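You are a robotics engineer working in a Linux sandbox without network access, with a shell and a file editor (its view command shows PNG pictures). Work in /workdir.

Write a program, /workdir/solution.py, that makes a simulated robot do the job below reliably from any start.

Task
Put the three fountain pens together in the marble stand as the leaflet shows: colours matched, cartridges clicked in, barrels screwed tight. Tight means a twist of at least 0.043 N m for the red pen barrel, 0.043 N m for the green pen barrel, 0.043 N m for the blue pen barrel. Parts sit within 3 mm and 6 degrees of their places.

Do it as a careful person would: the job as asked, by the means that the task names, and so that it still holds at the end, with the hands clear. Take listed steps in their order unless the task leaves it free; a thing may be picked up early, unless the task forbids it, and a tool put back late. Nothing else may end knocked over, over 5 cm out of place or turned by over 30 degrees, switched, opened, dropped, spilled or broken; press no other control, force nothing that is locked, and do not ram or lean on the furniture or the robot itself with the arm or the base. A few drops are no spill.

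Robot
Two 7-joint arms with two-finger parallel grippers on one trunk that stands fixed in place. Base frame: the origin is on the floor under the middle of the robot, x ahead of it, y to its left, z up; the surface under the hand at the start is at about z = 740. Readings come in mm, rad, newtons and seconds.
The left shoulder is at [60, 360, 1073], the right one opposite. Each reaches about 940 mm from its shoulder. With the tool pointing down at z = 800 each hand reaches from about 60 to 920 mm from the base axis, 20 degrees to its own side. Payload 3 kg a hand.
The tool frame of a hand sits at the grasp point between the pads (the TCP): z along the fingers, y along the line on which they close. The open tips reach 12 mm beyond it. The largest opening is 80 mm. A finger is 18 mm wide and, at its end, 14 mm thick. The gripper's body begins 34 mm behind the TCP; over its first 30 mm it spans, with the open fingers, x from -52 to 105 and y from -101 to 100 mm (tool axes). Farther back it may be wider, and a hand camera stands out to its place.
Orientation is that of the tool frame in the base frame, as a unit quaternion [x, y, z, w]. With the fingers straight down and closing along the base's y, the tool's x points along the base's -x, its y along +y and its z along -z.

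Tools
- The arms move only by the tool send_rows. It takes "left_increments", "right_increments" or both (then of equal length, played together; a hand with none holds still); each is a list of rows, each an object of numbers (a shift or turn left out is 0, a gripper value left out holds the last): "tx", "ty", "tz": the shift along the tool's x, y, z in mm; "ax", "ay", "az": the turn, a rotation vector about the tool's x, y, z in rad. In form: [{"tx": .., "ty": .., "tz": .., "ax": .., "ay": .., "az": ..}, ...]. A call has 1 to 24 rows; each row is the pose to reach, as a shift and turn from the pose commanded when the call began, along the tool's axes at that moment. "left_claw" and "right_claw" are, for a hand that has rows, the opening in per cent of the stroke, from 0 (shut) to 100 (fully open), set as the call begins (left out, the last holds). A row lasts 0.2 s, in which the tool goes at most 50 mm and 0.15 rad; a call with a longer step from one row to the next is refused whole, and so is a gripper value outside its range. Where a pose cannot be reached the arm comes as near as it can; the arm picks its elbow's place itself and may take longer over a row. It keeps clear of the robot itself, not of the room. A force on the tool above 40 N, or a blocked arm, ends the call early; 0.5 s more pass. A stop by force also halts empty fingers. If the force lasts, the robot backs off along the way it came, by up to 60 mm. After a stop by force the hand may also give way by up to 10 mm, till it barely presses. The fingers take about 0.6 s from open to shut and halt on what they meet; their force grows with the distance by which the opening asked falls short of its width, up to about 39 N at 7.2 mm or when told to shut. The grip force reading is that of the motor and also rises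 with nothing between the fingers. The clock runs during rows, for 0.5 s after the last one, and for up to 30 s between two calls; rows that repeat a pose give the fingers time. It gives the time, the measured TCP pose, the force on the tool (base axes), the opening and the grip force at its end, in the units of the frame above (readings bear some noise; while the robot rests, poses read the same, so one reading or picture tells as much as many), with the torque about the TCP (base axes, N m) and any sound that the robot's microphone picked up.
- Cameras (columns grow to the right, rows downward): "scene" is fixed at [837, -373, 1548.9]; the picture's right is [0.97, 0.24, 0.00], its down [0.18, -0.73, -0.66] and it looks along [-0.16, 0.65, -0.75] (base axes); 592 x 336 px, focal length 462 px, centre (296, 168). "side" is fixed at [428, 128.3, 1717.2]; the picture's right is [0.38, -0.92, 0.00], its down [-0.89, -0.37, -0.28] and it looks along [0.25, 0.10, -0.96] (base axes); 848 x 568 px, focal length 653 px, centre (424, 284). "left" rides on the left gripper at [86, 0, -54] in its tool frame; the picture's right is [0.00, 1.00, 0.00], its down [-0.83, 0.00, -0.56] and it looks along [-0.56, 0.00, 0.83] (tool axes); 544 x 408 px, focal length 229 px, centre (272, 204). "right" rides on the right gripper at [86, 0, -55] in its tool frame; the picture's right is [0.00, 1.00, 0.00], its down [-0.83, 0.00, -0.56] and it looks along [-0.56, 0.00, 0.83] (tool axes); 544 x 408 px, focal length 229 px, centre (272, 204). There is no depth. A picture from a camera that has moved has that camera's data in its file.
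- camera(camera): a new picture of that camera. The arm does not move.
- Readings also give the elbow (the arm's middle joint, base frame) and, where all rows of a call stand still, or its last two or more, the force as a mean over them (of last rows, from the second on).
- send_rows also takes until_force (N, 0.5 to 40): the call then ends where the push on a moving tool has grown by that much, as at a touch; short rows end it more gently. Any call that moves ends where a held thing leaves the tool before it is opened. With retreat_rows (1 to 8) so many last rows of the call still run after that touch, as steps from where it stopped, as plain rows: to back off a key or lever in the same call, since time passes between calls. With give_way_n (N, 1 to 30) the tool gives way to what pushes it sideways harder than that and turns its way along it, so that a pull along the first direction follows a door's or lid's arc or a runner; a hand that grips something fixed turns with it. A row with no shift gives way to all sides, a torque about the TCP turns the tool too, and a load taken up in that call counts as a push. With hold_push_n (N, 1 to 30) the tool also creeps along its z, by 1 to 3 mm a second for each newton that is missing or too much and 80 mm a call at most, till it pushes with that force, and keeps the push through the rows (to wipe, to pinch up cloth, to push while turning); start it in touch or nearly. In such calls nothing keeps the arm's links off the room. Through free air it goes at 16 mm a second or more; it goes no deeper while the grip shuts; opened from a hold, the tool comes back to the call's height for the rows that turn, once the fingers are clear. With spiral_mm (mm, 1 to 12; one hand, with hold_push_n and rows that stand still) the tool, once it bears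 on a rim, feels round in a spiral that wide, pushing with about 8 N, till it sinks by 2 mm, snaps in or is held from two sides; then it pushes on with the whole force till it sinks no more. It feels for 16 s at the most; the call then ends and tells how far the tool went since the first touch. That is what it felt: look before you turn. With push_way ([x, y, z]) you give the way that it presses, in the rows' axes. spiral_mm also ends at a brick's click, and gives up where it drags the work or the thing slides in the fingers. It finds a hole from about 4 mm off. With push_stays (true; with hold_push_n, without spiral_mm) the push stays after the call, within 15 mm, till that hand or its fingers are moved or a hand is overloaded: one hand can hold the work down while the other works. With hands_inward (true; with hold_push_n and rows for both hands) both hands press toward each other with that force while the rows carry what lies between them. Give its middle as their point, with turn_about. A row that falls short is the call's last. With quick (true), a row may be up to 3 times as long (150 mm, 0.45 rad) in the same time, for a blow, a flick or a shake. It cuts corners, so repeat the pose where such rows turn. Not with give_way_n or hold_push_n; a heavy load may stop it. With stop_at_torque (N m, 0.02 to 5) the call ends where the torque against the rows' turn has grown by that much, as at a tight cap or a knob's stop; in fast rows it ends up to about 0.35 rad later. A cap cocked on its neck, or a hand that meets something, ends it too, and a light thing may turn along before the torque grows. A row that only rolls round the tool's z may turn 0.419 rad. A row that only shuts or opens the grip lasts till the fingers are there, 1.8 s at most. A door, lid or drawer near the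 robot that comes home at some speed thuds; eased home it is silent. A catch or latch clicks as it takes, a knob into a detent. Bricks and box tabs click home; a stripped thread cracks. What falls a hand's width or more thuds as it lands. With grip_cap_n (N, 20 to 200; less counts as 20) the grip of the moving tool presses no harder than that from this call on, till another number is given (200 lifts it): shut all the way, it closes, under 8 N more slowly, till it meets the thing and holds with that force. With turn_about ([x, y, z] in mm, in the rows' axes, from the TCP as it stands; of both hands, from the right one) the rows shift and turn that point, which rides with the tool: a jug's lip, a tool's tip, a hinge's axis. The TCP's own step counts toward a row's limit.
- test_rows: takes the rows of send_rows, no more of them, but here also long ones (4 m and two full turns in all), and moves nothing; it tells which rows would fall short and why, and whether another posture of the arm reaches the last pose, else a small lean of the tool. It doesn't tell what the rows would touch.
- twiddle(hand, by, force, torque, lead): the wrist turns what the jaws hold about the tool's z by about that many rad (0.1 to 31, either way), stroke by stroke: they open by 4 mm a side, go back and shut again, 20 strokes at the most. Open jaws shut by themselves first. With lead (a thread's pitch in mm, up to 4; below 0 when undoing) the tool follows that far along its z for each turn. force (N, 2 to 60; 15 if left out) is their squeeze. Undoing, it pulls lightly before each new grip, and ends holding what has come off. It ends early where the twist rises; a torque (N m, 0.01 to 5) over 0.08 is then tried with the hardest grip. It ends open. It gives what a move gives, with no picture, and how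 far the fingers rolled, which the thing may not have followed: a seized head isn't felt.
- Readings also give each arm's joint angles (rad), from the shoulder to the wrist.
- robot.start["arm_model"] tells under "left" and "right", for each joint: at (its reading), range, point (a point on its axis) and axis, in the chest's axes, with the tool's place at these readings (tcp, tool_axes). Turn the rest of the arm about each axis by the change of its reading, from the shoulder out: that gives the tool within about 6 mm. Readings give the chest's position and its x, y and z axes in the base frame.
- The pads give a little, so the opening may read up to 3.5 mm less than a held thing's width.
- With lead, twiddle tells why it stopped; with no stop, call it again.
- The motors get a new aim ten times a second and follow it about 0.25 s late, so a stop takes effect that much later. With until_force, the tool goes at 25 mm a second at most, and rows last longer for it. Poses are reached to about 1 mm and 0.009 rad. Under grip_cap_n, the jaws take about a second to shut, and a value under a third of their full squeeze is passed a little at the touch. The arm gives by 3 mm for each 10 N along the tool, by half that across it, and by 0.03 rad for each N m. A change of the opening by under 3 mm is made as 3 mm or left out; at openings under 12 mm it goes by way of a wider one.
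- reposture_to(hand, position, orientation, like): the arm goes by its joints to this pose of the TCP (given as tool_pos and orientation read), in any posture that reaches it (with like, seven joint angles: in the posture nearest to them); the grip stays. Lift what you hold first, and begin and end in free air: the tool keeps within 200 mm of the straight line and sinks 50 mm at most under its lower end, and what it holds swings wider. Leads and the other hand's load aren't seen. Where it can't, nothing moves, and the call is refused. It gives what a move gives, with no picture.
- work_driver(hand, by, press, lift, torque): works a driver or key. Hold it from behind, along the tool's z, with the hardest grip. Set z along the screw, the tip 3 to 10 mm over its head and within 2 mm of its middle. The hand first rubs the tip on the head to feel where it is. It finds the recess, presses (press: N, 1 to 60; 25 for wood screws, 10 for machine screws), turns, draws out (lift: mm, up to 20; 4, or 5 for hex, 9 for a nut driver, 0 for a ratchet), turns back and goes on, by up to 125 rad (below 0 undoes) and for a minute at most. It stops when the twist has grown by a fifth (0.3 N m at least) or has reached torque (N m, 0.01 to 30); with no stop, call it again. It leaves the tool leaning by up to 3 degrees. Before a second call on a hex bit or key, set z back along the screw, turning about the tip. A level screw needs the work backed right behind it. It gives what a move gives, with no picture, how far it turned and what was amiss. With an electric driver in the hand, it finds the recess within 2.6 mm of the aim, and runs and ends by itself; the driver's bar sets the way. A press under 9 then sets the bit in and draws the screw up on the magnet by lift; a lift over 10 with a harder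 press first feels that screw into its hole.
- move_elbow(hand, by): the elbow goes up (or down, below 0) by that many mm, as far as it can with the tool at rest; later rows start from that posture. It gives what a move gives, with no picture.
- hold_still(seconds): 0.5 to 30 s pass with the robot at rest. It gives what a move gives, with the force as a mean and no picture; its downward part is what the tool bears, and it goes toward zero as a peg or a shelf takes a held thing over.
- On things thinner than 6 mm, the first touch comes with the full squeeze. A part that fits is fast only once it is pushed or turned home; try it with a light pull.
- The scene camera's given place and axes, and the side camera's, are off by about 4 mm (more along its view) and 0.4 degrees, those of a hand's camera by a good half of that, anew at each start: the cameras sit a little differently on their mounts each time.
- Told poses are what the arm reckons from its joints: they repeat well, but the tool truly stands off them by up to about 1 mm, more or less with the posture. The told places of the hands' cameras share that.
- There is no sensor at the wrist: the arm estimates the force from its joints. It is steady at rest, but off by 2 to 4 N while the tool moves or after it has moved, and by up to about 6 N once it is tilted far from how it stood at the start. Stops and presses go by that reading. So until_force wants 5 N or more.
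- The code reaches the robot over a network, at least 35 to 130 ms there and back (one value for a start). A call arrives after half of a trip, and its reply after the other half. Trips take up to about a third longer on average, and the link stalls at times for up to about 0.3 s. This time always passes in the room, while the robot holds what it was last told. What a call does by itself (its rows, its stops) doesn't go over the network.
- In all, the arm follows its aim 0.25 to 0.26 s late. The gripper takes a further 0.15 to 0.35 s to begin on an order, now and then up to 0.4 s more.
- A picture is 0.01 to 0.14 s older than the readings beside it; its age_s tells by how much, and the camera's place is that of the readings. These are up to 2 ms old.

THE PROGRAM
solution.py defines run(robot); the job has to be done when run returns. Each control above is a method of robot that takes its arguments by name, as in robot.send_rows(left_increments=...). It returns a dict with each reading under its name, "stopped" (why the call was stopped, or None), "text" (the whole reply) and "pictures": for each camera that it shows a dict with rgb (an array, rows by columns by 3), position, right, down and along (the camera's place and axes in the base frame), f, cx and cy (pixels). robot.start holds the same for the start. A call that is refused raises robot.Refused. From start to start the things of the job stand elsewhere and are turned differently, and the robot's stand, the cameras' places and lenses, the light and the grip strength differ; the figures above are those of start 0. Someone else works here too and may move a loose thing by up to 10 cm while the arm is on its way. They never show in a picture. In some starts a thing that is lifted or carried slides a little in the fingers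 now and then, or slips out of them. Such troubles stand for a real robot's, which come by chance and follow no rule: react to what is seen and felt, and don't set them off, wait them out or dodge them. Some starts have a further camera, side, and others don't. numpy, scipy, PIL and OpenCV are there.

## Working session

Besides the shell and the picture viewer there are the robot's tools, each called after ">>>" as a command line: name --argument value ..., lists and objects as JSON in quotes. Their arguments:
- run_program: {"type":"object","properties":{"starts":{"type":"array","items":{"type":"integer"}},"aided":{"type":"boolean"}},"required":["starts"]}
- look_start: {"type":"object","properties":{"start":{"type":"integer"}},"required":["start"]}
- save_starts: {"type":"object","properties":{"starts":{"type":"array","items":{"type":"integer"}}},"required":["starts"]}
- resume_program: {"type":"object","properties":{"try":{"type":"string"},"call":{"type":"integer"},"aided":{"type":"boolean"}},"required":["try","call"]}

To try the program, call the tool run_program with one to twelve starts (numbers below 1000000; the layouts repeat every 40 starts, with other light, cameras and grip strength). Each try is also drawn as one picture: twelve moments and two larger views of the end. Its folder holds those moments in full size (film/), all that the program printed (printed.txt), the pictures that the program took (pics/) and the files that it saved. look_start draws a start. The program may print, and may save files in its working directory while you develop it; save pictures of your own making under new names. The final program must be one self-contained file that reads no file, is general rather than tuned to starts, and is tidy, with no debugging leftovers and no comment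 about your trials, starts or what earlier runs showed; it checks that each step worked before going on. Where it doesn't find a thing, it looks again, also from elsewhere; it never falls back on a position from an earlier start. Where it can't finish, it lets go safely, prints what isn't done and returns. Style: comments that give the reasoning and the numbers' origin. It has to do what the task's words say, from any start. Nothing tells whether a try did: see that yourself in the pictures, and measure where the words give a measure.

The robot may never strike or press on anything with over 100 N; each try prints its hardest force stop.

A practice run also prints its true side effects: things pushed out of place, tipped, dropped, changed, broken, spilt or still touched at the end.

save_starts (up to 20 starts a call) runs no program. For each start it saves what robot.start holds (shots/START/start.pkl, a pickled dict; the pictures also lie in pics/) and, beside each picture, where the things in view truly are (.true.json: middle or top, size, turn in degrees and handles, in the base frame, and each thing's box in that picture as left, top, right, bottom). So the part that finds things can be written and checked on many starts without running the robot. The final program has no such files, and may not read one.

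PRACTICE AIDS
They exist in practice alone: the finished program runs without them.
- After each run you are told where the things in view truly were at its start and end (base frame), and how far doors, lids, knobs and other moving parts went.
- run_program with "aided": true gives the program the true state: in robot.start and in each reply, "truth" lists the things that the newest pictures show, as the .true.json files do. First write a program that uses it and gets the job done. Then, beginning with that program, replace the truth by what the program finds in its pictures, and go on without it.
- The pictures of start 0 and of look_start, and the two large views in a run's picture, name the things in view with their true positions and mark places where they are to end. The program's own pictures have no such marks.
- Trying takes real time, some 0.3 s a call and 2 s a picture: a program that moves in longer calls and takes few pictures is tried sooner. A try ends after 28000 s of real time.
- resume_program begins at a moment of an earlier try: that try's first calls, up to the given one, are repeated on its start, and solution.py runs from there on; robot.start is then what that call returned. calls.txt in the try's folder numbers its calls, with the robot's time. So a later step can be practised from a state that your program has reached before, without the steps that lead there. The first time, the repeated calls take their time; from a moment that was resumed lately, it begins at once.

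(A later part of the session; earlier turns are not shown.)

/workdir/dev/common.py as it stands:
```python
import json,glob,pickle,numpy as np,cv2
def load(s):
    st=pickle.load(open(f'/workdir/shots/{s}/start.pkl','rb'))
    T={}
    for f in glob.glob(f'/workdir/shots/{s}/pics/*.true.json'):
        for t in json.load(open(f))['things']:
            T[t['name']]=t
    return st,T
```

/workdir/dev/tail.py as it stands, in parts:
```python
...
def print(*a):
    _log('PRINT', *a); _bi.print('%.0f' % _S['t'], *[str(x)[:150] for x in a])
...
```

```bash
cd /workdir/dev; cat > t.py <<'E'
from common import *
for s in (7,9,23,35,0,3,4,27,10):
    st,T=load(s)
    print(s,st['left_tool_pos'],st['left_elbow'],st['right_tool_pos'],'lever',T.get('shop door lever',{}).get('centre'),'stand',T['marble pen stand']['centre'],T['marble pen stand']['yaw'],'gs',T['green nib section']['centre'],'gb',T['green pen barrel']['centre'], list(st['pictures']))
import itertools
L=np.array([load(s)[0]['left_tool_pos'] for s in range(40)]); R=np.array([load(s)[0]['right_tool_pos'] for s in range(40)])
print(L.min(0),L.max(0),R.min(0),R.max(0))
ims=[cv2.resize(cv2.imread(f'/workdir/shots/{s}/pics/000_scene.png'),(592,336)) for s in (7,9,23,35)]
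cv2.imwrite('m.png',np.vstack([np.hstack(ims[:2]),np.hstack(ims[2:])]))
E
python3 t.py
```

```text
7 [621.6, 146.5, 1057.0] [186.9, 315.0, 1369.9] [421.7, -304.1, 989.1] lever [891.0, 342.0, 1021.0] stand [846.0, -211.0, 771.0] 53.0 gs [857.0, 15.0, 761.0] gb [706.0, -213.0, 805.0] ['scene', 'right', 'left', 'side']
9 [661.2, 33.7, 1055.4] [246.0, 265.9, 1325.2] [397.0, -343.6, 1027.9] lever [821.0, 271.0, 1021.0] stand [911.0, -183.0, 771.0] -178.0 gs [770.0, -38.0, 761.0] gb [641.0, -259.0, 805.0] ['scene', 'right', 'left', 'side']
23 [409.4, -36.2, 1061.1] [103.1, 308.1, 1393.0] [342.5, -427.5, 1042.9] lever None stand [670.0, -447.0, 771.0] 60.0 gs [763.0, -80.0, 761.0] gb [607.0, -249.0, 805.0] ['scene', 'right', 'left', 'side']
35 [551.4, 17.5, 1043.3] [175.0, 286.1, 1370.0] [442.9, -487.5, 1078.4] lever [750.0, 200.0, 1021.0] stand [806.0, -313.0, 771.0] -107.0 gs [765.0, -80.0, 761.0] gb [656.0, -295.0, 805.0] ['scene', 'right', 'left', 'side']
0 [466.8, 273.4, 1073.3] [10.8, 353.9, 1396.0] [619.7, -169.9, 1080.2] lever [389.0, 572.0, 1021.0] stand [797.0, 98.0, 771.0] 96.0 gs [756.0, 408.0, 761.0] gb [714.0, 144.0, 805.0] ['scene', 'right', 'left', 'side']
3 [400.1, 439.5, 1064.4] [-52.0, 325.0, 1378.1] [663.0, -22.7, 1065.6] lever [389.0, 622.0, 1021.0] stand [800.0, 274.0, 771.0] 71.0 gs [675.0, 453.0, 761.0] gb [644.0, 222.0, 805.0] ['scene', 'right', 'left', 'side']
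4 [441.5, 514.0, 1011.2] [37.1, 349.1, 1398.9] [483.9, -37.9, 991.5] lever [389.0, 672.0, 1021.0] stand [792.0, 423.0, 771.0] -81.0 gs [586.0, 427.0, 761.0] gb [789.0, 231.0, 805.0] ['scene', 'right', 'left', 'side']
27 [567.7, 390.3, 1018.4] [125.9, 363.9, 1392.8] [629.9, -177.0, 1011.1] lever None stand [794.0, 165.0, 771.0] -81.0 gs [651.0, 247.0, 761.0] gb [643.0, 8.0, 805.0] ['scene', 'right', 'left', 'side']
10 [459.6, 302.2, 1001.9] [31.1, 356.0, 1397.9] [408.9, -36.8, 1064.9] lever None stand [785.0, 136.0, 771.0] 51.0 gs [644.0, 473.0, 761.0] gb [648.0, 126.0, 805.0] ['scene', 'right', 'left', 'side']
[363.3 -36.2 989. ] [ 661.2  514.  1091.9] [ 342.5 -575.2  988.1] [ 674.    22.  1090.1]
```

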